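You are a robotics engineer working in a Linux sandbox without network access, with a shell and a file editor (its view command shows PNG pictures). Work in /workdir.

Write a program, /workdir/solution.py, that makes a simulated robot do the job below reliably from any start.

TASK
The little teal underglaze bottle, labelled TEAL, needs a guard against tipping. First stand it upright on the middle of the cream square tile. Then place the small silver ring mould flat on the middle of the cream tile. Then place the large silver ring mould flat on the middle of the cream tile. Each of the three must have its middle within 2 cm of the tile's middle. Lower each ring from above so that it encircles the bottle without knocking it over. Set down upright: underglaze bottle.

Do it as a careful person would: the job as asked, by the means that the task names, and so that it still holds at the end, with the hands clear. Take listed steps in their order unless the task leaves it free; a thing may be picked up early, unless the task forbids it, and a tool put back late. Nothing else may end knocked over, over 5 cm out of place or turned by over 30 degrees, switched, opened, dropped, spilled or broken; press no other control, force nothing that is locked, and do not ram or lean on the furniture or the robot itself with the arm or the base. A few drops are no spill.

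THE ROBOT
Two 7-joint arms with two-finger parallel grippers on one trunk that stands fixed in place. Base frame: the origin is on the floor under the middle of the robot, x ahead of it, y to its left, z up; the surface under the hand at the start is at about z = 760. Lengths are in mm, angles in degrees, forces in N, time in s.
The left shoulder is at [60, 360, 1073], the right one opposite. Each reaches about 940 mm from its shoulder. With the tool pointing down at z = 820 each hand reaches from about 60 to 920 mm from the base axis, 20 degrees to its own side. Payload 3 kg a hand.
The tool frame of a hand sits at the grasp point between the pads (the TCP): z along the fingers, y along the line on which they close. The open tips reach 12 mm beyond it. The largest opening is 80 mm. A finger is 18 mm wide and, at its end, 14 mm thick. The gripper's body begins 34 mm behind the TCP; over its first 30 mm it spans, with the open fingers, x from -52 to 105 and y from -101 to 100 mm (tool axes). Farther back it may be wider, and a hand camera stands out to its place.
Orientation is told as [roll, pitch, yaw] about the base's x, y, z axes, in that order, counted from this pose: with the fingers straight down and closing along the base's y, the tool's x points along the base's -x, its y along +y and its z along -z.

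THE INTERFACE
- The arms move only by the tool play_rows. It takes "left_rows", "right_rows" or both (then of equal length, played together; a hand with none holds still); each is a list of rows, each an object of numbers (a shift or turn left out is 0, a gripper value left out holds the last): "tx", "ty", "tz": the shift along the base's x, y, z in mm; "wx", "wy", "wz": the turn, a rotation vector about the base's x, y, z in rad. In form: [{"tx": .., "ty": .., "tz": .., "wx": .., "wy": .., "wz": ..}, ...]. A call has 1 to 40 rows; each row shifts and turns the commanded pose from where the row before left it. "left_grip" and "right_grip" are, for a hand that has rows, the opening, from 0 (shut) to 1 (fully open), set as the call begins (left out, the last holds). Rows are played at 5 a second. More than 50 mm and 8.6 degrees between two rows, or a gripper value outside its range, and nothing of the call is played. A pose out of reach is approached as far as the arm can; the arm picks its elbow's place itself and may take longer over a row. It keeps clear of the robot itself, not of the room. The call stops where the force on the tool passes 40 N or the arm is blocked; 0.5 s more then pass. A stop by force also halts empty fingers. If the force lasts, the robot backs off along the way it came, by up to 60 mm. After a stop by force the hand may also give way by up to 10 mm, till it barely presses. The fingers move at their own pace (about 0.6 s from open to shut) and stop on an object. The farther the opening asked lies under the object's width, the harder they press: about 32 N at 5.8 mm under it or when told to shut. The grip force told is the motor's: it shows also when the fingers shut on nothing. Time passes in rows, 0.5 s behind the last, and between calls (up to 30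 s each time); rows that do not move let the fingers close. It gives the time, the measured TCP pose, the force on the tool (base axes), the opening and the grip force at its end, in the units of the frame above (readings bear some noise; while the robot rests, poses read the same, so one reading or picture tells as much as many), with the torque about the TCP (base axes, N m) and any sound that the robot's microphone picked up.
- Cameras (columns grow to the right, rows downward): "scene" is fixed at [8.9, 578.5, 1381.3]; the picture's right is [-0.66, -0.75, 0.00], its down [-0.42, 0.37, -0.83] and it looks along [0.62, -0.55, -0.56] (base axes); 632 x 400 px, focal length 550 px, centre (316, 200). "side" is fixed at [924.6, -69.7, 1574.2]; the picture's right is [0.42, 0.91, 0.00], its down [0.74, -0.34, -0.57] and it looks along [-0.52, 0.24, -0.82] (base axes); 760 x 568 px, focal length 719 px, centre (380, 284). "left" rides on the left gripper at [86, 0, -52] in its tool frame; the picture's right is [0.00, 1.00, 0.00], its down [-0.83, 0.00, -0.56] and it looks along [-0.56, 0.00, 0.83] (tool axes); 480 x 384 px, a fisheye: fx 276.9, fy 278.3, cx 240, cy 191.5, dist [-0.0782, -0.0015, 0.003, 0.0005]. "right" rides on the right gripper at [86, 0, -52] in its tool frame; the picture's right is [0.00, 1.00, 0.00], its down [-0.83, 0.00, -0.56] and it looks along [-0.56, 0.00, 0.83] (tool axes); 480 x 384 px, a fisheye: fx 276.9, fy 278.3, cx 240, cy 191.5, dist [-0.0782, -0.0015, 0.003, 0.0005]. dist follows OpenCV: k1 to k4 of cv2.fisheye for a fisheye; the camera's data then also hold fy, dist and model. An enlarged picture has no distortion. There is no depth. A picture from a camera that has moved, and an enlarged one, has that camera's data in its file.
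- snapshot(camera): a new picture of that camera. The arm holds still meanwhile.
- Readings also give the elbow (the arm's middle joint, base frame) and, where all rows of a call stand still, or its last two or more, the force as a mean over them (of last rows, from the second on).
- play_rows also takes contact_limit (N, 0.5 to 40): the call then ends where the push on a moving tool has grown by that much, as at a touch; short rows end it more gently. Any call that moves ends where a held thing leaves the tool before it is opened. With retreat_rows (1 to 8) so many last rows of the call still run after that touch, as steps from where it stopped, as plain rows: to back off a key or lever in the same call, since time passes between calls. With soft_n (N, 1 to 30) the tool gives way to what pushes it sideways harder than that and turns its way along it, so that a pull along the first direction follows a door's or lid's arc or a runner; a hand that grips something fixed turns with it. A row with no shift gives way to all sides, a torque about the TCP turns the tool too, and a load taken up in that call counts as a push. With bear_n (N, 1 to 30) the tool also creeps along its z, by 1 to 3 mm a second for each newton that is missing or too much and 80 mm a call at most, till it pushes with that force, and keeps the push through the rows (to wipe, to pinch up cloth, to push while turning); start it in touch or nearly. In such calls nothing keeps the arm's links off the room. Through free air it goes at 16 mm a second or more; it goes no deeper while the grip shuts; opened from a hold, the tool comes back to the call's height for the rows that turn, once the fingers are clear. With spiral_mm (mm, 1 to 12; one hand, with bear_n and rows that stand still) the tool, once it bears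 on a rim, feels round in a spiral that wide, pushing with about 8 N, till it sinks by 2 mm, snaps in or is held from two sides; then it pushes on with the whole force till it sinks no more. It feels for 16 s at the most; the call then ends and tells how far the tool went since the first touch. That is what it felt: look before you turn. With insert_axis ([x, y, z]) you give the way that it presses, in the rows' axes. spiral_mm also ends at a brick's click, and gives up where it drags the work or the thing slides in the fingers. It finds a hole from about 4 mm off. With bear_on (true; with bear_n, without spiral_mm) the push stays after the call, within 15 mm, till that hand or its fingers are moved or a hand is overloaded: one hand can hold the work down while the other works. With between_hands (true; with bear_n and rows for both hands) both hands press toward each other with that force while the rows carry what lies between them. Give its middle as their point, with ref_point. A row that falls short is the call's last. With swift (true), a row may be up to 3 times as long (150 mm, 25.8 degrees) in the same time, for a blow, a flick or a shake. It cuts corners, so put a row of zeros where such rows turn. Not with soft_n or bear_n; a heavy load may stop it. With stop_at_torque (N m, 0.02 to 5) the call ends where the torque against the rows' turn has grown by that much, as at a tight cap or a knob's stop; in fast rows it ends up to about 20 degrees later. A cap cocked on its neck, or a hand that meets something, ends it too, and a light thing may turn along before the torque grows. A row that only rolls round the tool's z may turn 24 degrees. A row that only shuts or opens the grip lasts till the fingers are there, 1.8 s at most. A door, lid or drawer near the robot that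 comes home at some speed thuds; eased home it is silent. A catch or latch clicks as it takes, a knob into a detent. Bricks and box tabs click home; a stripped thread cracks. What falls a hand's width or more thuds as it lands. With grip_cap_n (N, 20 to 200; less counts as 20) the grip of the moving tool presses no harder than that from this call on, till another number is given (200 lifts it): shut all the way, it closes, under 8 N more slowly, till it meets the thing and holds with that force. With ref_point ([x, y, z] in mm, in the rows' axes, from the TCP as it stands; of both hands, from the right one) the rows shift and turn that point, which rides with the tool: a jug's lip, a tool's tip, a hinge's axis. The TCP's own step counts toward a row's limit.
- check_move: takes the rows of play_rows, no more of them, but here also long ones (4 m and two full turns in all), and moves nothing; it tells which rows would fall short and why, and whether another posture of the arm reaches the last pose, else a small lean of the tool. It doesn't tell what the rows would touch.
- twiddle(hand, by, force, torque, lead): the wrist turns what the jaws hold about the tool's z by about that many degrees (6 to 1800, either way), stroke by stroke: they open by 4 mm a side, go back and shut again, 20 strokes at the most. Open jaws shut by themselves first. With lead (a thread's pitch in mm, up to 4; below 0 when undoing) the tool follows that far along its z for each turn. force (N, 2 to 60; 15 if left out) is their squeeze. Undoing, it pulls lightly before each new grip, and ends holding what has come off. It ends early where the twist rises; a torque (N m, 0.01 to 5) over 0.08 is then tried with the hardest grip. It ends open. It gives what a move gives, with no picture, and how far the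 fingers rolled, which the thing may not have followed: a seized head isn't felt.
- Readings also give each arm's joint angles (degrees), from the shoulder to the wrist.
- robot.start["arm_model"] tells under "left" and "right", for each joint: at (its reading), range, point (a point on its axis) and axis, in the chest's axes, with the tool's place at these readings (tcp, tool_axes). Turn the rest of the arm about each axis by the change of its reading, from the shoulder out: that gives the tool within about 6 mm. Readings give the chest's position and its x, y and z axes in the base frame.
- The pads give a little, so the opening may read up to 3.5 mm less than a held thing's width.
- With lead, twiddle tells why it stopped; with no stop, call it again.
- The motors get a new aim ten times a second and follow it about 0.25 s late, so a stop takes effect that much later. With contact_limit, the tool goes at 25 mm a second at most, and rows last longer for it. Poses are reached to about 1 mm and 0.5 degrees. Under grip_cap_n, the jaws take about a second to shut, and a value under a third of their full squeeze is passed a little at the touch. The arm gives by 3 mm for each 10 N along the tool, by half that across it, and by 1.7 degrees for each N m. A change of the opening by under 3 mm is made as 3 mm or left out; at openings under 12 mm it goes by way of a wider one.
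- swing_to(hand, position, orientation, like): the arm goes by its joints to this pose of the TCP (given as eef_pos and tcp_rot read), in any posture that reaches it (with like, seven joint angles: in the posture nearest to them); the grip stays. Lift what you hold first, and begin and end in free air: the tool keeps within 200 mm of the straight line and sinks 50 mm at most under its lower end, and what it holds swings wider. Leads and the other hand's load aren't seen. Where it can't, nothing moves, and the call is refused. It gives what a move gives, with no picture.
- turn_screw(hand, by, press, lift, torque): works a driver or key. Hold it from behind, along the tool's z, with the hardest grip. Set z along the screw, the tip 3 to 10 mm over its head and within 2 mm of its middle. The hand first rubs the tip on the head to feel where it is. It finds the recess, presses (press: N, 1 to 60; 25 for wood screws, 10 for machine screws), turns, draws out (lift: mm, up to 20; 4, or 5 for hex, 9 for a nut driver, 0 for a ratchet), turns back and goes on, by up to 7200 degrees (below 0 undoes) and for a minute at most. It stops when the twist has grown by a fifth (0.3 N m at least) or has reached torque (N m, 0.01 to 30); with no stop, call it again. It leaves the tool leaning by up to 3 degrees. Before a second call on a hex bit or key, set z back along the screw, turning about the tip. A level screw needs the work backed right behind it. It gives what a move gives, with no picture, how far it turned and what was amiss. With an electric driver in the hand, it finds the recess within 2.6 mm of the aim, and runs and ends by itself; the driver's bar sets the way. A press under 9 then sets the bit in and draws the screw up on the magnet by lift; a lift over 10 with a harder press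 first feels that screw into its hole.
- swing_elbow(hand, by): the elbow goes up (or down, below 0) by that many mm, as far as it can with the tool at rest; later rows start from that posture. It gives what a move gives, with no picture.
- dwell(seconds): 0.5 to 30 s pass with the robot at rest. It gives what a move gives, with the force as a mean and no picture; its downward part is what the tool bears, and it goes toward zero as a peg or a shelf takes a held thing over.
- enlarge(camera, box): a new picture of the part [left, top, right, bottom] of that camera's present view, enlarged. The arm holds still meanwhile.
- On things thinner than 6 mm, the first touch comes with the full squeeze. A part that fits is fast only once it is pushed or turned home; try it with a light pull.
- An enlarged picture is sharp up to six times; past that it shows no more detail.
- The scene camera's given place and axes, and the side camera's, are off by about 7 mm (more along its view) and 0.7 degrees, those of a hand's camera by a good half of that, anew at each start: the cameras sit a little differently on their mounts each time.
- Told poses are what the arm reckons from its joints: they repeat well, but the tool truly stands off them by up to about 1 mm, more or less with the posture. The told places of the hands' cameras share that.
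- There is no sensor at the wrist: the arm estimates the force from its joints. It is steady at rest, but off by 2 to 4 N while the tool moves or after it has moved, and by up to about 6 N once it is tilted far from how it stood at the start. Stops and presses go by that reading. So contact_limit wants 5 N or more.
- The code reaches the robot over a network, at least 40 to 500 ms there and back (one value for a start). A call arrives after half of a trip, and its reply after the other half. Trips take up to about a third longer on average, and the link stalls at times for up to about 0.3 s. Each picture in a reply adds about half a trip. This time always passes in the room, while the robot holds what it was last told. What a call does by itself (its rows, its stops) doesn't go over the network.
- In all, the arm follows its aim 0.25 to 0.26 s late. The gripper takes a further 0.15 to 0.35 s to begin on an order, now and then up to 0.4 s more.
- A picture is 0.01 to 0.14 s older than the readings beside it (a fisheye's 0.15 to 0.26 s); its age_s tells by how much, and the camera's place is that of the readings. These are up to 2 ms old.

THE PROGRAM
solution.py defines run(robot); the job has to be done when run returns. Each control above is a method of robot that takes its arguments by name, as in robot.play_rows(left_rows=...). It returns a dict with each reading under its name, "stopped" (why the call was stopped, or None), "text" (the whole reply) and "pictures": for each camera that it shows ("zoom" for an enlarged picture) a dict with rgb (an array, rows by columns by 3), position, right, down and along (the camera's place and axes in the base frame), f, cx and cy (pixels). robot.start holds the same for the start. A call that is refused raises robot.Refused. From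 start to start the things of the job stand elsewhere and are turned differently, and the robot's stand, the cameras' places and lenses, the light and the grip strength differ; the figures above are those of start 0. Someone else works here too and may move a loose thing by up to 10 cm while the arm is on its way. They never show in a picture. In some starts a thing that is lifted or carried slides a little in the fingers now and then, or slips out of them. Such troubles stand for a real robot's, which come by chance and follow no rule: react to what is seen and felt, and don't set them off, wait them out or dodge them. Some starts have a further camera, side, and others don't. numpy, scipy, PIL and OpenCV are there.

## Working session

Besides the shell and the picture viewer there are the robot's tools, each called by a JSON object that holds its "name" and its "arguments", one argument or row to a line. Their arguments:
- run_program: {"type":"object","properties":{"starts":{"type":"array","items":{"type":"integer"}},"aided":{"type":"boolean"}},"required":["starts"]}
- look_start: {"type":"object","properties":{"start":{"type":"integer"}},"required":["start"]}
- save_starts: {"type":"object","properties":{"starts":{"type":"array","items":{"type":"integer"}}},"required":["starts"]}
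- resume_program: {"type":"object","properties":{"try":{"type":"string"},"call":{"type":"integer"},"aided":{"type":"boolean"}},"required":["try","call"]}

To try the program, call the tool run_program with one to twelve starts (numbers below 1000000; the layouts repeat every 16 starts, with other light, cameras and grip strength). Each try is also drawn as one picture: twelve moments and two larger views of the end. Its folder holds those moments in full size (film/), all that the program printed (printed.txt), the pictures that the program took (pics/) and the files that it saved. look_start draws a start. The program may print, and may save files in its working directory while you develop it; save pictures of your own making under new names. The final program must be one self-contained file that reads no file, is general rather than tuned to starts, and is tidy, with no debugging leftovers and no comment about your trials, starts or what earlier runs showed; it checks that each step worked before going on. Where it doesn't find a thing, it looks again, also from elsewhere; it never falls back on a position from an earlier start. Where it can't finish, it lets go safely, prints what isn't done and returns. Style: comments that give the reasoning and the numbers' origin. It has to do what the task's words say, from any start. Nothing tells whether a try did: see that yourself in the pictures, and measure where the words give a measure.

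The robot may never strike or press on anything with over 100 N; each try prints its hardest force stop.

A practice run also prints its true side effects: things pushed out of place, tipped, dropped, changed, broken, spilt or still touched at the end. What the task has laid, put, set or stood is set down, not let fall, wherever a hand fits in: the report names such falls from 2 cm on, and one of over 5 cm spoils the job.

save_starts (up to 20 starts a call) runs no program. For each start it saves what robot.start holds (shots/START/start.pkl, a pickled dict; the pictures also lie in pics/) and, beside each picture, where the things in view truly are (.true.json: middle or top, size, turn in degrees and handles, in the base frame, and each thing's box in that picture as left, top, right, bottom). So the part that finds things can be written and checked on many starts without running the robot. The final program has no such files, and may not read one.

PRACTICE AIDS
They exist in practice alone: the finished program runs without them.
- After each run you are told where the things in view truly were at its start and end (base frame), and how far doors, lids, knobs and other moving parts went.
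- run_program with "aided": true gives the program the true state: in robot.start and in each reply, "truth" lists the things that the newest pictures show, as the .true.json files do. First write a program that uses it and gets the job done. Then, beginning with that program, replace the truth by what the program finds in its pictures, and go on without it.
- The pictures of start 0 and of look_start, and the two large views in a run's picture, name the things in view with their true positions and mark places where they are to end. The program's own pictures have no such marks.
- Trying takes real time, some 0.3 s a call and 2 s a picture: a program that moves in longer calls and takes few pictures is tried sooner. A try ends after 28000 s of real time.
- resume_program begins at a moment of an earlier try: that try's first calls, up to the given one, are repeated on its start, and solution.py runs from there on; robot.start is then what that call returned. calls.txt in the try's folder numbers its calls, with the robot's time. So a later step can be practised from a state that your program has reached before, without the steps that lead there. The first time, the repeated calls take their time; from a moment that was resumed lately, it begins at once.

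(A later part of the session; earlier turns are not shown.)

{"name": "run_program", "arguments": {
  "starts": [100,101,102,103,104,105,106,107,108,109,110,111],
  "aided": false
}}

```text
start 100: the program ran to its end; ended at 334 s after 149 calls; force stops 0; side effects: none; picture: runs/021_start100/film.png
truly, at the start (base frame, mm): underglaze bottle middle [650.0, 120.0, 798.0], turned 180.0 degrees; bisque tile face top [656.0, 2.0, 769.0], turned -135.0 degrees; small ring mould middle [569.0, -238.0, 776.0], turned -110.0 degrees; bisque tile middle [656.0, 2.0, 764.0], turned -131.0 degrees; large ring mould middle [558.0, 200.0, 776.0], turned 70.0 degrees; bottle cap middle [650.0, 120.0, 829.0], turned 180.0 degrees; calliper wing nut middle [555.0, -370.0, 774.0], turned to 0.0 degrees (shut 0.0, open 180.0); calliper leg middle [629.0, -347.0, 766.0], turned to 0.0 degrees (shut 0.0, open 60.0); wooden callipers middle [643.0, -388.0, 769.0], turned -180.0 degrees; wine glass middle [820.0, -460.0, 857.0], turned -180.0 degrees; rubber stamp middle [610.0, -550.0, 795.0], turned -90.0 degrees; white wine bottle middle [950.0, -360.0, 908.0], turned -100.0 degrees; stirring stick middle [879.0, 270.0, 853.0], turned -177.0 degrees; glaze brush middle [871.0, 280.0, 854.0], turned -174.0 degrees
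truly, at the end (base frame, mm): underglaze bottle middle [655.0, 2.0, 807.0], turned 171.0 degrees; bisque tile face top [656.0, 2.0, 769.0], turned -135.0 degrees; small ring mould middle [655.0, 1.0, 785.0], turned -92.0 degrees; bisque tile middle [656.0, 2.0, 764.0], turned -131.0 degrees; large ring mould middle [654.0, 2.0, 785.0], turned 57.0 degrees; calliper wing nut middle [555.0, -370.0, 774.0], turned to 0.0 degrees (shut 0.0, open 180.0); rubber stamp middle [610.0, -550.0, 795.0], turned -90.0 degrees; wooden callipers middle [643.0, -388.0, 769.0], turned -180.0 degrees; calliper leg middle [629.0, -347.0, 766.0], turned to 0.0 degrees (shut 0.0, open 60.0); wine glass middle [820.0, -460.0, 857.0], turned -180.0 degrees; ink pad lid middle [595.0, -680.0, 777.0], turned to -0.0 degrees (shut 0.0, open 150.0); ink pad middle [600.0, -680.0, 767.0], turned -180.0 degrees; glaze jar lid middle [880.0, 420.0, 844.0], turned -90.0 degrees; lid middle [950.0, -360.0, 1047.0], turned -100.0 degrees
truly, parts that move: calliper wing nut turns from 0 (shut) to 180 (open) degrees: 0 at the start, 0 to 0 on the way, 0 at the end; calliper leg turns from 0 (shut) to 60 (open) degrees: 0 at the start, 0 to 0 on the way, 0 at the end; ink pad lid turns from 0 (shut) to 150 (open) degrees: -0 at the start, -0 to -0 on the way, -0 at the end; banding wheel top turns from 0 (shut) to 360 (open) degrees: 0 at the start, 0 to 0 on the way, 0 at the end
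Done: the bottle stands on the tile inside both rings.

start 101: the program ran to its end; ended at 286 s after 150 calls; force stops 0; side effects: none; picture: runs/021_start101/film.png
truly, at the start (base frame, mm): underglaze bottle middle [650.0, 120.0, 798.0], turned 180.0 degrees; bisque tile face top [611.0, -146.0, 769.0], turned 54.0 degrees; small ring mould middle [776.0, -129.0, 776.0], turned 22.0 degrees; bisque tile middle [611.0, -146.0, 764.0], turned 58.0 degrees; large ring mould middle [765.0, 102.0, 776.0], turned -103.0 degrees; bottle cap middle [650.0, 120.0, 829.0], turned 180.0 degrees; calliper wing nut middle [555.0, -370.0, 774.0], turned to 0.0 degrees (shut 0.0, open 180.0); calliper leg middle [629.0, -347.0, 766.0], turned to 0.0 degrees (shut 0.0, open 60.0); wooden callipers middle [643.0, -388.0, 769.0], turned 180.0 degrees; stirring stick middle [879.0, 270.0, 853.0], turned -177.0 degrees; glaze brush middle [871.0, 280.0, 854.0], turned -174.0 degrees; wine glass middle [820.0, -460.0, 857.0], turned 180.0 degrees; lid middle [950.0, -360.0, 1047.0], turned -100.0 degrees; brush beaker middle [900.0, 280.0, 808.0], turned 180.0 degrees; rubber stamp middle [610.0, -550.0, 795.0], turned -90.0 degrees; glaze jar lid middle [880.0, 420.0, 844.0], turned -90.0 degrees
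truly, at the end (base frame, mm): underglaze bottle middle [610.0, -146.0, 807.0], turned 160.0 degrees; bisque tile face top [611.0, -146.0, 769.0], turned 54.0 degrees; small ring mould middle [610.0, -146.0, 785.0], turned 26.0 degrees; bisque tile middle [611.0, -146.0, 764.0], turned 58.0 degrees; large ring mould middle [609.0, -144.0, 785.0], turned -121.0 degrees; calliper wing nut middle [555.0, -370.0, 774.0], turned to 0.0 degrees (shut 0.0, open 180.0); rubber stamp middle [610.0, -550.0, 795.0], turned -90.0 degrees; wooden callipers middle [643.0, -388.0, 769.0], turned 180.0 degrees; calliper leg middle [629.0, -347.0, 766.0], turned to 0.0 degrees (shut 0.0, open 60.0); wine glass middle [820.0, -460.0, 857.0], turned 180.0 degrees; bottle cap middle [610.0, -146.0, 838.0], turned 160.0 degrees; ink pad lid middle [595.0, -680.0, 777.0], turned to -0.0 degrees (shut 0.0, open 150.0); ink pad middle [600.0, -680.0, 767.0], turned 180.0 degrees; glaze jar lid middle [880.0, 420.0, 844.0], turned -90.0 degrees; lid middle [950.0, -360.0, 1047.0], turned -100.0 degrees
truly, parts that move: calliper wing nut turns from 0 (shut) to 180 (open) degrees: 0 at the start, 0 to 0 on the way, 0 at the end; calliper leg turns from 0 (shut) to 60 (open) degrees: 0 at the start, 0 to 0 on the way, 0 at the end; ink pad lid turns from 0 (shut) to 150 (open) degrees: -0 at the start, -0 to -0 on the way, -0 at the end; banding wheel top turns from 0 (shut) to 360 (open) degrees: 0 at the start, 0 to 0 on the way, 0 at the end
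Done: the bottle stands on the tile inside both rings.

start 102: the program ran to its end; ended at 298 s after 150 calls; force stops 0; side effects: none; picture: runs/021_start102/film.png
truly, at the start (base frame, mm): underglaze bottle middle [650.0, 20.0, 798.0], turned 180.0 degrees; bisque tile face top [646.0, -116.0, 769.0], turned -52.0 degrees; small ring mould middle [556.0, -389.0, 776.0], turned 57.0 degrees; bisque tile middle [646.0, -116.0, 764.0], turned -48.0 degrees; large ring mould middle [564.0, 108.0, 776.0], turned -27.0 degrees; bottle cap middle [650.0, 20.0, 829.0], turned 180.0 degrees; calliper wing nut middle [555.0, -470.0, 774.0], turned to 0.0 degrees (shut 0.0, open 180.0); calliper leg middle [629.0, -447.0, 766.0], turned to 0.0 degrees (shut 0.0, open 60.0); wooden callipers middle [643.0, -488.0, 769.0], turned 180.0 degrees; stirring stick middle [879.0, 170.0, 853.0], turned -177.0 degrees; glaze brush middle [871.0, 180.0, 854.0], turned -174.0 degrees; glaze jar lid middle [880.0, 320.0, 844.0], turned -90.0 degrees; brush beaker middle [900.0, 180.0, 808.0], turned 180.0 degrees; glaze jar middle [880.0, 320.0, 804.0], turned -90.0 degrees; wine glass middle [820.0, -560.0, 857.0], turned 180.0 degrees; rubber stamp middle [610.0, -650.0, 795.0], turned -90.0 degrees
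truly, at the end (base frame, mm): underglaze bottle middle [647.0, -114.0, 807.0], turned 171.0 degrees; bisque tile face top [646.0, -116.0, 769.0], turned -52.0 degrees; small ring mould middle [646.0, -113.0, 785.0], turned 88.0 degrees; bisque tile middle [646.0, -116.0, 764.0], turned -48.0 degrees; large ring mould middle [646.0, -114.0, 785.0], turned -48.0 degrees; calliper wing nut middle [555.0, -470.0, 774.0], turned to 0.0 degrees (shut 0.0, open 180.0); calliper leg middle [629.0, -447.0, 766.0], turned to 0.0 degrees (shut 0.0, open 60.0); wooden callipers middle [643.0, -488.0, 769.0], turned 180.0 degrees; rubber stamp middle [610.0, -650.0, 795.0], turned -90.0 degrees; wine glass middle [820.0, -560.0, 857.0], turned 180.0 degrees; bottle cap middle [647.0, -114.0, 838.0], turned 171.0 degrees; lid middle [950.0, -460.0, 1047.0], turned -100.0 degrees; glaze jar lid middle [880.0, 320.0, 844.0], turned -90.0 degrees
truly, parts that move: calliper wing nut turns from 0 (shut) to 180 (open) degrees: 0 at the start, 0 to 0 on the way, 0 at the end; calliper leg turns from 0 (shut) to 60 (open) degrees: 0 at the start, 0 to 0 on the way, 0 at the end; banding wheel top turns from 0 (shut) to 360 (open) degrees: 0 at the start, 0 to 0 on the way, 0 at the end; ink pad lid turns from 0 (shut) to 150 (open) degrees: -0 at the start, -0 to -0 on the way, -0 at the end
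Done: the bottle stands on the tile inside both rings.

start 103: the program ran to its end; ended at 301 s after 151 calls; force stops 0; side effects: none; picture: runs/021_start103/film.png
truly, at the start (base frame, mm): underglaze bottle middle [650.0, 20.0, 798.0], turned 180.0 degrees; bisque tile face top [579.0, -256.0, 769.0], turned -13.0 degrees; small ring mould middle [795.0, -178.0, 776.0], turned -130.0 degrees; bisque tile middle [579.0, -256.0, 764.0], turned -9.0 degrees; large ring mould middle [747.0, 104.0, 776.0], turned -91.0 degrees; bottle cap middle [650.0, 20.0, 829.0], turned 180.0 degrees; calliper wing nut middle [555.0, -470.0, 774.0], turned to 0.0 degrees (shut 0.0, open 180.0); stirring stick middle [879.0, 170.0, 853.0], turned -177.0 degrees; glaze brush middle [871.0, 180.0, 854.0], turned -174.0 degrees; calliper leg middle [629.0, -447.0, 766.0], turned to 0.0 degrees (shut 0.0, open 60.0); glaze jar lid middle [880.0, 320.0, 844.0], turned -90.0 degrees; wooden callipers middle [643.0, -488.0, 769.0], turned 180.0 degrees; brush beaker middle [900.0, 180.0, 808.0], turned 180.0 degrees; glaze jar middle [880.0, 320.0, 804.0], turned -90.0 degrees
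truly, at the end (base frame, mm): underglaze bottle middle [579.0, -256.0, 807.0], turned 160.0 degrees; bisque tile face top [579.0, -256.0, 769.0], turned -13.0 degrees; small ring mould middle [579.0, -256.0, 785.0], turned -131.0 degrees; bisque tile middle [579.0, -256.0, 764.0], turned -9.0 degrees; large ring mould middle [580.0, -257.0, 785.0], turned -121.0 degrees; bottle cap middle [579.0, -256.0, 838.0], turned 160.0 degrees; calliper wing nut middle [555.0, -470.0, 774.0], turned to 0.0 degrees (shut 0.0, open 180.0); calliper leg middle [629.0, -447.0, 766.0], turned to 0.0 degrees (shut 0.0, open 60.0); wooden callipers middle [643.0, -488.0, 769.0], turned 180.0 degrees; rubber stamp middle [610.0, -650.0, 795.0], turned -90.0 degrees; wine glass middle [820.0, -560.0, 857.0], turned 180.0 degrees; lid middle [950.0, -460.0, 1047.0], turned -100.0 degrees; glaze jar lid middle [880.0, 320.0, 844.0], turned -90.0 degrees
truly, parts that move: calliper wing nut turns from 0 (shut) to 180 (open) degrees: 0 at the start, 0 to 0 on the way, 0 at the end; calliper leg turns from 0 (shut) to 60 (open) degrees: 0 at the start, 0 to 0 on the way, 0 at the end; banding wheel top turns from 0 (shut) to 360 (open) degrees: 0 at the start, 0 to 0 on the way, 0 at the end
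Done: the bottle stands on the tile inside both rings.

start 104: the program ran to its end; ended at 279 s after 151 calls; force stops 0; side effects: none; picture: runs/021_start104/film.png
truly, at the start (base frame, mm): underglaze bottle middle [650.0, 70.0, 798.0], turned 180.0 degrees; bisque tile face top [572.0, -257.0, 769.0], turned -71.0 degrees; small ring mould middle [555.0, -103.0, 776.0], turned -101.0 degrees; bisque tile middle [572.0, -257.0, 764.0], turned -67.0 degrees; large ring mould middle [553.0, 129.0, 776.0], turned 155.0 degrees; bottle cap middle [650.0, 70.0, 829.0], turned 180.0 degrees; calliper wing nut middle [555.0, -420.0, 774.0], turned to 0.0 degrees (shut 0.0, open 180.0); calliper leg middle [629.0, -397.0, 766.0], turned to 0.0 degrees (shut 0.0, open 60.0); wooden callipers middle [643.0, -438.0, 769.0], turned 180.0 degrees; wine glass middle [820.0, -510.0, 857.0], turned 180.0 degrees; rubber stamp middle [610.0, -600.0, 795.0], turned -90.0 degrees; white wine bottle middle [950.0, -410.0, 908.0], turned -100.0 degrees; stirring stick middle [879.0, 220.0, 853.0], turned -177.0 degrees; glaze brush middle [871.0, 230.0, 854.0], turned -174.0 degrees
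truly, at the end (base frame, mm): underglaze bottle middle [571.0, -257.0, 807.0], turned 140.0 degrees; bisque tile face top [572.0, -257.0, 769.0], turned -71.0 degrees; small ring mould middle [571.0, -256.0, 785.0], turned -117.0 degrees; bisque tile middle [572.0, -257.0, 764.0], turned -67.0 degrees; large ring mould middle [572.0, -256.0, 785.0], turned 122.0 degrees; bottle cap middle [571.0, -257.0, 838.0], turned 140.0 degrees; calliper wing nut middle [555.0, -420.0, 774.0], turned to 0.0 degrees (shut 0.0, open 180.0); calliper leg middle [629.0, -397.0, 766.0], turned to 0.0 degrees (shut 0.0, open 60.0); wooden callipers middle [643.0, -438.0, 769.0], turned 180.0 degrees; rubber stamp middle [610.0, -600.0, 795.0], turned -90.0 degrees; wine glass middle [820.0, -510.0, 857.0], turned 180.0 degrees; lid middle [950.0, -410.0, 1047.0], turned -100.0 degrees; glaze jar lid middle [880.0, 370.0, 844.0], turned -90.0 degrees; ink pad lid middle [595.0, -730.0, 777.0], turned to -0.0 degrees (shut 0.0, open 150.0); ink pad middle [600.0, -730.0, 767.0], turned 180.0 degrees
truly, parts that move: calliper wing nut turns from 0 (shut) to 180 (open) degrees: 0 at the start, 0 to 0 on the way, 0 at the end; calliper leg turns from 0 (shut) to 60 (open) degrees: 0 at the start, 0 to 0 on the way, 0 at the end; ink pad lid turns from 0 (shut) to 150 (open) degrees: -0 at the start, -0 to -0 on the way, -0 at the end; banding wheel top turns from 0 (shut) to 360 (open) degrees: 0 at the start, 0 to 0 on the way, 0 at the end
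Done: the bottle stands on the tile inside both rings.

start 105: the program ran to its end; ended at 319 s after 153 calls; force stops 0; side effects: none; picture: runs/021_start105/film.png
truly, at the start (base frame, mm): underglaze bottle middle [700.0, 120.0, 798.0], turned 180.0 degrees; bisque tile face top [687.0, -72.0, 769.0], turned 178.0 degrees; small ring mould middle [809.0, -171.0, 776.0], turned -178.0 degrees; bisque tile middle [687.0, -72.0, 764.0], turned -178.0 degrees; large ring mould middle [666.0, 202.0, 776.0], turned 131.0 degrees; bottle cap middle [700.0, 120.0, 829.0], turned 180.0 degrees; calliper wing nut middle [605.0, -370.0, 774.0], turned to 0.0 degrees (shut 0.0, open 180.0); calliper leg middle [679.0, -347.0, 766.0], turned to 0.0 degrees (shut 0.0, open 60.0); wooden callipers middle [693.0, -388.0, 769.0], turned 180.0 degrees; stirring stick middle [929.0, 270.0, 853.0], turned -177.0 degrees; glaze brush middle [921.0, 280.0, 854.0], turned -174.0 degrees; glaze jar lid middle [930.0, 420.0, 844.0], turned -90.0 degrees; brush beaker middle [950.0, 280.0, 808.0], turned 180.0 degrees; glaze jar middle [930.0, 420.0, 804.0], turned -90.0 degrees; wine glass middle [870.0, -460.0, 857.0], turned 180.0 degrees; rubber stamp middle [660.0, -550.0, 795.0], turned -90.0 degrees
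truly, at the end (base frame, mm): underglaze bottle middle [686.0, -73.0, 807.0], turned 121.0 degrees; bisque tile face top [687.0, -72.0, 769.0], turned 178.0 degrees; small ring mould middle [687.0, -73.0, 785.0], turned -172.0 degrees; bisque tile middle [687.0, -72.0, 764.0], turned -178.0 degrees; large ring mould middle [687.0, -74.0, 785.0], turned 111.0 degrees; calliper wing nut middle [605.0, -370.0, 774.0], turned to 0.0 degrees (shut 0.0, open 180.0); rubber stamp middle [660.0, -550.0, 795.0], turned -90.0 degrees; wooden callipers middle [693.0, -388.0, 769.0], turned 180.0 degrees; calliper leg middle [679.0, -347.0, 766.0], turned to 0.0 degrees (shut 0.0, open 60.0); wine glass middle [870.0, -460.0, 857.0], turned 180.0 degrees; ink pad lid middle [645.0, -680.0, 777.0], turned to -0.0 degrees (shut 0.0, open 150.0); ink pad middle [650.0, -680.0, 767.0], turned 180.0 degrees
truly, parts that move: calliper wing nut turns from 0 (shut) to 180 (open) degrees: 0 at the start, 0 to 0 on the way, 0 at the end; calliper leg turns from 0 (shut) to 60 (open) degrees: 0 at the start, 0 to 0 on the way, 0 at the end; ink pad lid turns from 0 (shut) to 150 (open) degrees: -0 at the start, -0 to -0 on the way, -0 at the end; banding wheel top turns from 0 (shut) to 360 (open) degrees: 0 at the start, 0 to 0 on the way, 0 at the end
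Done: the bottle stands on the tile inside both rings.

start 106: the program ran to its end; ended at 398 s after 183 calls; force stops 0; side effects: none; picture: runs/021_start106/film.png
truly, at the start (base frame, mm): underglaze bottle middle [700.0, 70.0, 798.0], turned 180.0 degrees; bisque tile face top [712.0, -93.0, 769.0], turned -112.0 degrees; small ring mould middle [699.0, -337.0, 776.0], turned -128.0 degrees; bisque tile middle [712.0, -93.0, 764.0], turned -108.0 degrees; large ring mould middle [625.0, 377.0, 776.0], turned -38.0 degrees; calliper wing nut middle [605.0, -420.0, 774.0], turned to 0.0 degrees (shut 0.0, open 180.0); calliper leg middle [679.0, -397.0, 766.0], turned to 0.0 degrees (shut 0.0, open 60.0); wooden callipers middle [693.0, -438.0, 769.0], turned 180.0 degrees; bottle cap middle [700.0, 70.0, 829.0], turned 180.0 degrees; rubber stamp middle [660.0, -600.0, 795.0], turned -90.0 degrees
truly, at the end (base frame, mm): underglaze bottle middle [711.0, -93.0, 807.0], turned 173.0 degrees; bisque tile face top [712.0, -93.0, 769.0], turned -112.0 degrees; small ring mould middle [710.0, -93.0, 785.0], turned -58.0 degrees; bisque tile middle [712.0, -93.0, 764.0], turned -108.0 degrees; large ring mould middle [711.0, -93.0, 785.0], turned -65.0 degrees; calliper wing nut middle [605.0, -420.0, 774.0], turned to 0.0 degrees (shut 0.0, open 180.0); calliper leg middle [679.0, -397.0, 766.0], turned to 0.0 degrees (shut 0.0, open 60.0); wooden callipers middle [693.0, -438.0, 769.0], turned 180.0 degrees; rubber stamp middle [660.0, -600.0, 795.0], turned -90.0 degrees; wine glass middle [870.0, -510.0, 857.0], turned 180.0 degrees; ink pad lid middle [645.0, -730.0, 777.0], turned to -0.0 degrees (shut 0.0, open 150.0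)
truly, parts that move: calliper wing nut turns from 0 (shut) to 180 (open) degrees: 0 at the start, 0 to 0 on the way, 0 at the end; calliper leg turns from 0 (shut) to 60 (open) degrees: 0 at the start, 0 to 0 on the way, 0 at the end; ink pad lid turns from 0 (shut) to 150 (open) degrees: -0 at the start, -0 to -0 on the way, -0 at the end; banding wheel top turns from 0 (shut) to 360 (open) degrees: 0 at the start, 0 to 0 on the way, 0 at the end
Looking again: the left arm stopped: stopped in row 34 (left hand): the held thing left the tool; the commanded pose is now the measured one.
Done: the bottle stands on the tile inside both rings.

start 107: the program ran to its end; ended at 283 s after 149 calls; force stops 0; side effects: none; picture: runs/021_start107/film.png
truly, at the start (base frame, mm): underglaze bottle middle [600.0, 70.0, 798.0], turned 180.0 degrees; bisque tile face top [506.0, -151.0, 769.0], turned -7.0 degrees; small ring mould middle [706.0, -185.0, 776.0], turned -163.0 degrees; bisque tile middle [506.0, -151.0, 764.0], turned -3.0 degrees; large ring mould middle [715.0, 41.0, 776.0], turned -129.0 degrees; bottle cap middle [600.0, 70.0, 829.0], turned 180.0 degrees; calliper wing nut middle [505.0, -420.0, 774.0], turned to 0.0 degrees (shut 0.0, open 180.0); calliper leg middle [579.0, -397.0, 766.0], turned to 0.0 degrees (shut 0.0, open 60.0); stirring stick middle [829.0, 220.0, 853.0], turned -177.0 degrees; wooden callipers middle [593.0, -438.0, 769.0], turned -180.0 degrees; glaze brush middle [821.0, 230.0, 854.0], turned -174.0 degrees; banding wheel top middle [860.0, 10.0, 817.0], turned to 0.0 degrees (shut 0.0, open 360.0); brush beaker middle [850.0, 230.0, 808.0], turned -180.0 degrees; wine glass middle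 [770.0, -510.0, 857.0], turned -180.0 degrees; lid middle [900.0, -410.0, 1047.0], turned -100.0 degrees; banding wheel middle [860.0, 10.0, 781.0], turned 180.0 degrees
truly, at the end (base frame, mm): underglaze bottle middle [505.0, -151.0, 807.0], turned 159.0 degrees; bisque tile face top [506.0, -151.0, 769.0], turned -7.0 degrees; small ring mould middle [505.0, -151.0, 785.0], turned -153.0 degrees; bisque tile middle [506.0, -151.0, 764.0], turned -3.0 degrees; large ring mould middle [505.0, -151.0, 785.0], turned -152.0 degrees; calliper wing nut middle [505.0, -420.0, 774.0], turned to 0.0 degrees (shut 0.0, open 180.0); calliper leg middle [579.0, -397.0, 766.0], turned to 0.0 degrees (shut 0.0, open 60.0); wooden callipers middle [593.0, -438.0, 769.0], turned -180.0 degrees; wine glass middle [770.0, -510.0, 857.0], turned -180.0 degrees; rubber stamp middle [560.0, -600.0, 795.0], turned -90.0 degrees; bottle cap middle [505.0, -151.0, 838.0], turned 159.0 degrees; lid middle [900.0, -410.0, 1047.0], turned -100.0 degrees; glaze jar lid middle [830.0, 370.0, 844.0], turned -90.0 degrees; glaze jar middle [830.0, 370.0, 804.0], turned -90.0 degrees; ink pad lid middle [545.0, -730.0, 777.0], turned to -0.0 degrees (shut 0.0, open 150.0); ink pad middle [550.0, -730.0, 767.0], turned -180.0 degrees
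truly, parts that move: calliper wing nut turns from 0 (shut) to 180 (open) degrees: 0 at the start, 0 to 0 on the way, 0 at the end; calliper leg turns from 0 (shut) to 60 (open) degrees: 0 at the start, 0 to 0 on the way, 0 at the end; banding wheel top turns from 0 (shut) to 360 (open) degrees: 0 at the start, 0 to 0 on the way, 0 at the end; ink pad lid turns from 0 (shut) to 150 (open) degrees: -0 at the start, -0 to -0 on the way, -0 at the end
Done: the bottle stands on the tile inside both rings.

start 108: the program ran to its end; ended at 356 s after 183 calls; force stops 0; side effects: none; picture: runs/021_start108/film.png
truly, at the start (base frame, mm): underglaze bottle middle [650.0, 20.0, 798.0], turned 180.0 degrees; bisque tile face top [773.0, -194.0, 769.0], turned -12.0 degrees; small ring mould middle [706.0, -326.0, 776.0], turned -63.0 degrees; bisque tile middle [773.0, -194.0, 764.0], turned -8.0 degrees; large ring mould middle [604.0, 319.0, 776.0], turned -114.0 degrees; bottle cap middle [650.0, 20.0, 829.0], turned 180.0 degrees; calliper wing nut middle [555.0, -470.0, 774.0], turned to 0.0 degrees (shut 0.0, open 180.0); calliper leg middle [629.0, -447.0, 766.0], turned to 0.0 degrees (shut 0.0, open 60.0); wooden callipers middle [643.0, -488.0, 769.0], turned 180.0 degrees; stirring stick middle [879.0, 170.0, 853.0], turned -177.0 degrees; glaze brush middle [871.0, 180.0, 854.0], turned -174.0 degrees; rubber stamp middle [610.0, -650.0, 795.0], turned -90.0 degrees; brush beaker middle [900.0, 180.0, 808.0], turned 180.0 degrees; glaze jar lid middle [880.0, 320.0, 844.0], turned -90.0 degrees; wine glass middle [820.0, -560.0, 857.0], turned 180.0 degrees; glaze jar middle [880.0, 320.0, 804.0], turned -90.0 degrees
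truly, at the end (base frame, mm): underglaze bottle middle [772.0, -194.0, 807.0], turned 162.0 degrees; bisque tile face top [773.0, -194.0, 769.0], turned -12.0 degrees; small ring mould middle [772.0, -194.0, 785.0], turned -49.0 degrees; bisque tile middle [773.0, -194.0, 764.0], turned -8.0 degrees; large ring mould middle [773.0, -194.0, 785.0], turned -152.0 degrees; calliper wing nut middle [555.0, -470.0, 774.0], turned to 0.0 degrees (shut 0.0, open 180.0); calliper leg middle [629.0, -447.0, 766.0], turned to 0.0 degrees (shut 0.0, open 60.0); wooden callipers middle [643.0, -488.0, 769.0], turned 180.0 degrees; rubber stamp middle [610.0, -650.0, 795.0], turned -90.0 degrees; wine glass middle [820.0, -560.0, 857.0], turned 180.0 degrees; bottle cap middle [772.0, -194.0, 838.0], turned 162.0 degrees; lid middle [950.0, -460.0, 1047.0], turned -100.0 degrees; glaze jar lid middle [880.0, 320.0, 844.0], turned -90.0 degrees
truly, parts that move: calliper wing nut turns from 0 (shut) to 180 (open) degrees: 0 at the start, 0 to 0 on the way, 0 at the end; calliper leg turns from 0 (shut) to 60 (open) degrees: 0 at the start, 0 to 0 on the way, 0 at the end; banding wheel top turns from 0 (shut) to 360 (open) degrees: 0 at the start, 0 to 0 on the way, 0 at the end
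Looking again: the left arm stopped: stopped in row 22 (left hand): the held thing left the tool; the commanded pose is now the measured one.
Done: the bottle stands on the tile inside both rings.

start 109: the program ran to its end; ended at 296 s after 149 calls; force stops 0; side effects: none; picture: runs/021_start109/film.png
truly, at the start (base frame, mm): underglaze bottle middle [650.0, 20.0, 798.0], turned 180.0 degrees; bisque tile face top [575.0, -154.0, 769.0], turned 117.0 degrees; small ring mould middle [745.0, -168.0, 776.0], turned 101.0 degrees; bisque tile middle [575.0, -154.0, 764.0], turned 121.0 degrees; large ring mould middle [771.0, 84.0, 776.0], turned -94.0 degrees; bottle cap middle [650.0, 20.0, 829.0], turned 180.0 degrees; calliper leg middle [629.0, -447.0, 766.0], turned to 0.0 degrees (shut 0.0, open 60.0); calliper wing nut middle [555.0, -470.0, 774.0], turned to 0.0 degrees (shut 0.0, open 180.0); wooden callipers middle [643.0, -488.0, 769.0], turned 180.0 degrees; stirring stick middle [879.0, 170.0, 853.0], turned -177.0 degrees; glaze brush middle [871.0, 180.0, 854.0], turned -174.0 degrees; wine glass middle [820.0, -560.0, 857.0], turned 180.0 degrees; unfired clay bowl middle [920.0, -250.0, 787.0], turned 180.0 degrees; brush beaker middle [900.0, 180.0, 808.0], turned 180.0 degrees; glaze jar lid middle [880.0, 320.0, 844.0], turned -90.0 degrees
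truly, at the end (base frame, mm): underglaze bottle middle [574.0, -154.0, 807.0], turned 164.0 degrees; bisque tile face top [575.0, -154.0, 769.0], turned 117.0 degrees; small ring mould middle [574.0, -155.0, 785.0], turned 112.0 degrees; bisque tile middle [575.0, -154.0, 764.0], turned 121.0 degrees; large ring mould middle [574.0, -155.0, 785.0], turned -118.0 degrees; calliper wing nut middle [555.0, -470.0, 774.0], turned to 0.0 degrees (shut 0.0, open 180.0); calliper leg middle [629.0, -447.0, 766.0], turned to 0.0 degrees (shut 0.0, open 60.0); wooden callipers middle [643.0, -488.0, 769.0], turned 180.0 degrees; bottle cap middle [574.0, -154.0, 838.0], turned 164.0 degrees; rubber stamp middle [610.0, -650.0, 795.0], turned -90.0 degrees; wine glass middle [820.0, -560.0, 857.0], turned 180.0 degrees; lid middle [950.0, -460.0, 1047.0], turned -100.0 degrees; glaze jar lid middle [880.0, 320.0, 844.0], turned -90.0 degrees
truly, parts that move: calliper leg turns from 0 (shut) to 60 (open) degrees: 0 at the start, 0 to 0 on the way, 0 at the end; calliper wing nut turns from 0 (shut) to 180 (open) degrees: 0 at the start, 0 to 0 on the way, 0 at the end; banding wheel top turns from 0 (shut) to 360 (open) degrees: 0 at the start, 0 to 0 on the way, 0 at the end
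Done: the bottle stands on the tile inside both rings.

start 110: the program ran to its end; ended at 315 s after 150 calls; force stops 0; side effects: none; picture: runs/021_start110/film.png
truly, at the start (base frame, mm): underglaze bottle middle [700.0, 70.0, 798.0], turned 180.0 degrees; bisque tile face top [725.0, -173.0, 769.0], turned -6.0 degrees; small ring mould middle [601.0, -227.0, 776.0], turned 180.0 degrees; bisque tile middle [725.0, -173.0, 764.0], turned -2.0 degrees; large ring mould middle [835.0, 149.0, 776.0], turned 30.0 degrees; bottle cap middle [700.0, 70.0, 829.0], turned 180.0 degrees; calliper wing nut middle [605.0, -420.0, 774.0], turned to 0.0 degrees (shut 0.0, open 180.0); stirring stick middle [929.0, 220.0, 853.0], turned -177.0 degrees; glaze brush middle [921.0, 230.0, 854.0], turned -174.0 degrees; calliper leg middle [679.0, -397.0, 766.0], turned to 0.0 degrees (shut 0.0, open 60.0); wooden callipers middle [693.0, -438.0, 769.0], turned 180.0 degrees; brush beaker middle [950.0, 230.0, 808.0], turned 180.0 degrees; glaze jar lid middle [930.0, 370.0, 844.0], turned -90.0 degrees; banding wheel top middle [960.0, 10.0, 817.0], turned to 0.0 degrees (shut 0.0, open 360.0); glaze jar middle [930.0, 370.0, 804.0], turned -90.0 degrees; banding wheel middle [960.0, 10.0, 781.0], turned 180.0 degrees
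truly, at the end (base frame, mm): underglaze bottle middle [724.0, -175.0, 807.0], turned 162.0 degrees; bisque tile face top [725.0, -173.0, 769.0], turned -6.0 degrees; small ring mould middle [725.0, -174.0, 785.0], turned -179.0 degrees; bisque tile middle [725.0, -173.0, 764.0], turned -2.0 degrees; large ring mould middle [725.0, -174.0, 785.0], turned 11.0 degrees; calliper wing nut middle [605.0, -420.0, 774.0], turned to 0.0 degrees (shut 0.0, open 180.0); calliper leg middle [679.0, -397.0, 766.0], turned to 0.0 degrees (shut 0.0, open 60.0); wooden callipers middle [693.0, -438.0, 769.0], turned 180.0 degrees; rubber stamp middle [660.0, -600.0, 795.0], turned -90.0 degrees; bottle cap middle [724.0, -175.0, 838.0], turned 162.0 degrees; wine glass middle [870.0, -510.0, 857.0], turned 180.0 degrees; ink pad lid middle [645.0, -730.0, 777.0], turned to -0.0 degrees (shut 0.0, open 150.0)
truly, parts that move: calliper wing nut turns from 0 (shut) to 180 (open) degrees: 0 at the start, 0 to 0 on the way, 0 at the end; calliper leg turns from 0 (shut) to 60 (open) degrees: 0 at the start, 0 to 0 on the way, 0 at the end; banding wheel top turns from 0 (shut) to 360 (open) degrees: 0 at the start, 0 to 0 on the way, 0 at the end; ink pad lid turns from 0 (shut) to 150 (open) degrees: -0 at the start, -0 to -0 on the way, -0 at the end
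Done: the bottle stands on the tile inside both rings.

start 111: the program ran to its end; ended at 321 s after 149 calls; force stops 0; side effects: none; picture: runs/021_start111/film.png
truly, at the start (base frame, mm): underglaze bottle middle [650.0, 20.0, 798.0], turned 180.0 degrees; bisque tile face top [561.0, -192.0, 769.0], turned -25.0 degrees; small ring mould middle [600.0, -398.0, 776.0], turned 11.0 degrees; bisque tile middle [561.0, -192.0, 764.0], turned -21.0 degrees; large ring mould middle [707.0, -100.0, 776.0], turned -73.0 degrees; bottle cap middle [650.0, 20.0, 829.0], turned 180.0 degrees; calliper wing nut middle [555.0, -470.0, 774.0], turned to 0.0 degrees (shut 0.0, open 180.0); calliper leg middle [629.0, -447.0, 766.0], turned to 0.0 degrees (shut 0.0, open 60.0); wooden callipers middle [643.0, -488.0, 769.0], turned -180.0 degrees; rubber stamp middle [610.0, -650.0, 795.0], turned -90.0 degrees; wine glass middle [820.0, -560.0, 857.0], turned -180.0 degrees; stirring stick middle [879.0, 170.0, 853.0], turned -177.0 degrees; glaze brush middle [871.0, 180.0, 854.0], turned -174.0 degrees
truly, at the end (base frame, mm): underglaze bottle middle [561.0, -190.0, 807.0], turned 162.0 degrees; bisque tile face top [561.0, -192.0, 769.0], turned -25.0 degrees; small ring mould middle [562.0, -190.0, 785.0], turned 57.0 degrees; bisque tile middle [561.0, -192.0, 764.0], turned -21.0 degrees; large ring mould middle [562.0, -190.0, 785.0], turned -51.0 degrees; calliper wing nut middle [555.0, -470.0, 774.0], turned to 0.0 degrees (shut 0.0, open 180.0); calliper leg middle [629.0, -447.0, 766.0], turned to 0.0 degrees (shut 0.0, open 60.0); bottle cap middle [561.0, -190.0, 838.0], turned 162.0 degrees; wooden callipers middle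 [643.0, -488.0, 769.0], turned -180.0 degrees; rubber stamp middle [610.0, -650.0, 795.0], turned -90.0 degrees; wine glass middle [820.0, -560.0, 857.0], turned -180.0 degrees; lid middle [950.0, -460.0, 1047.0], turned -100.0 degrees; glaze jar lid middle [880.0, 320.0, 844.0], turned -90.0 degrees
truly, parts that move: calliper wing nut turns from 0 (shut) to 180 (open) degrees: 0 at the start, 0 to 0 on the way, 0 at the end; calliper leg turns from 0 (shut) to 60 (open) degrees: 0 at the start, 0 to 0 on the way, 0 at the end; banding wheel top turns from 0 (shut) to 360 (open) degrees: 0 at the start, 0 to 0 on the way, 0 at the end; ink pad lid turns from 0 (shut) to 150 (open) degrees: -0 at the start, -0 to -0 on the way, -0 at the end
Done: the bottle stands on the tile inside both rings.
```

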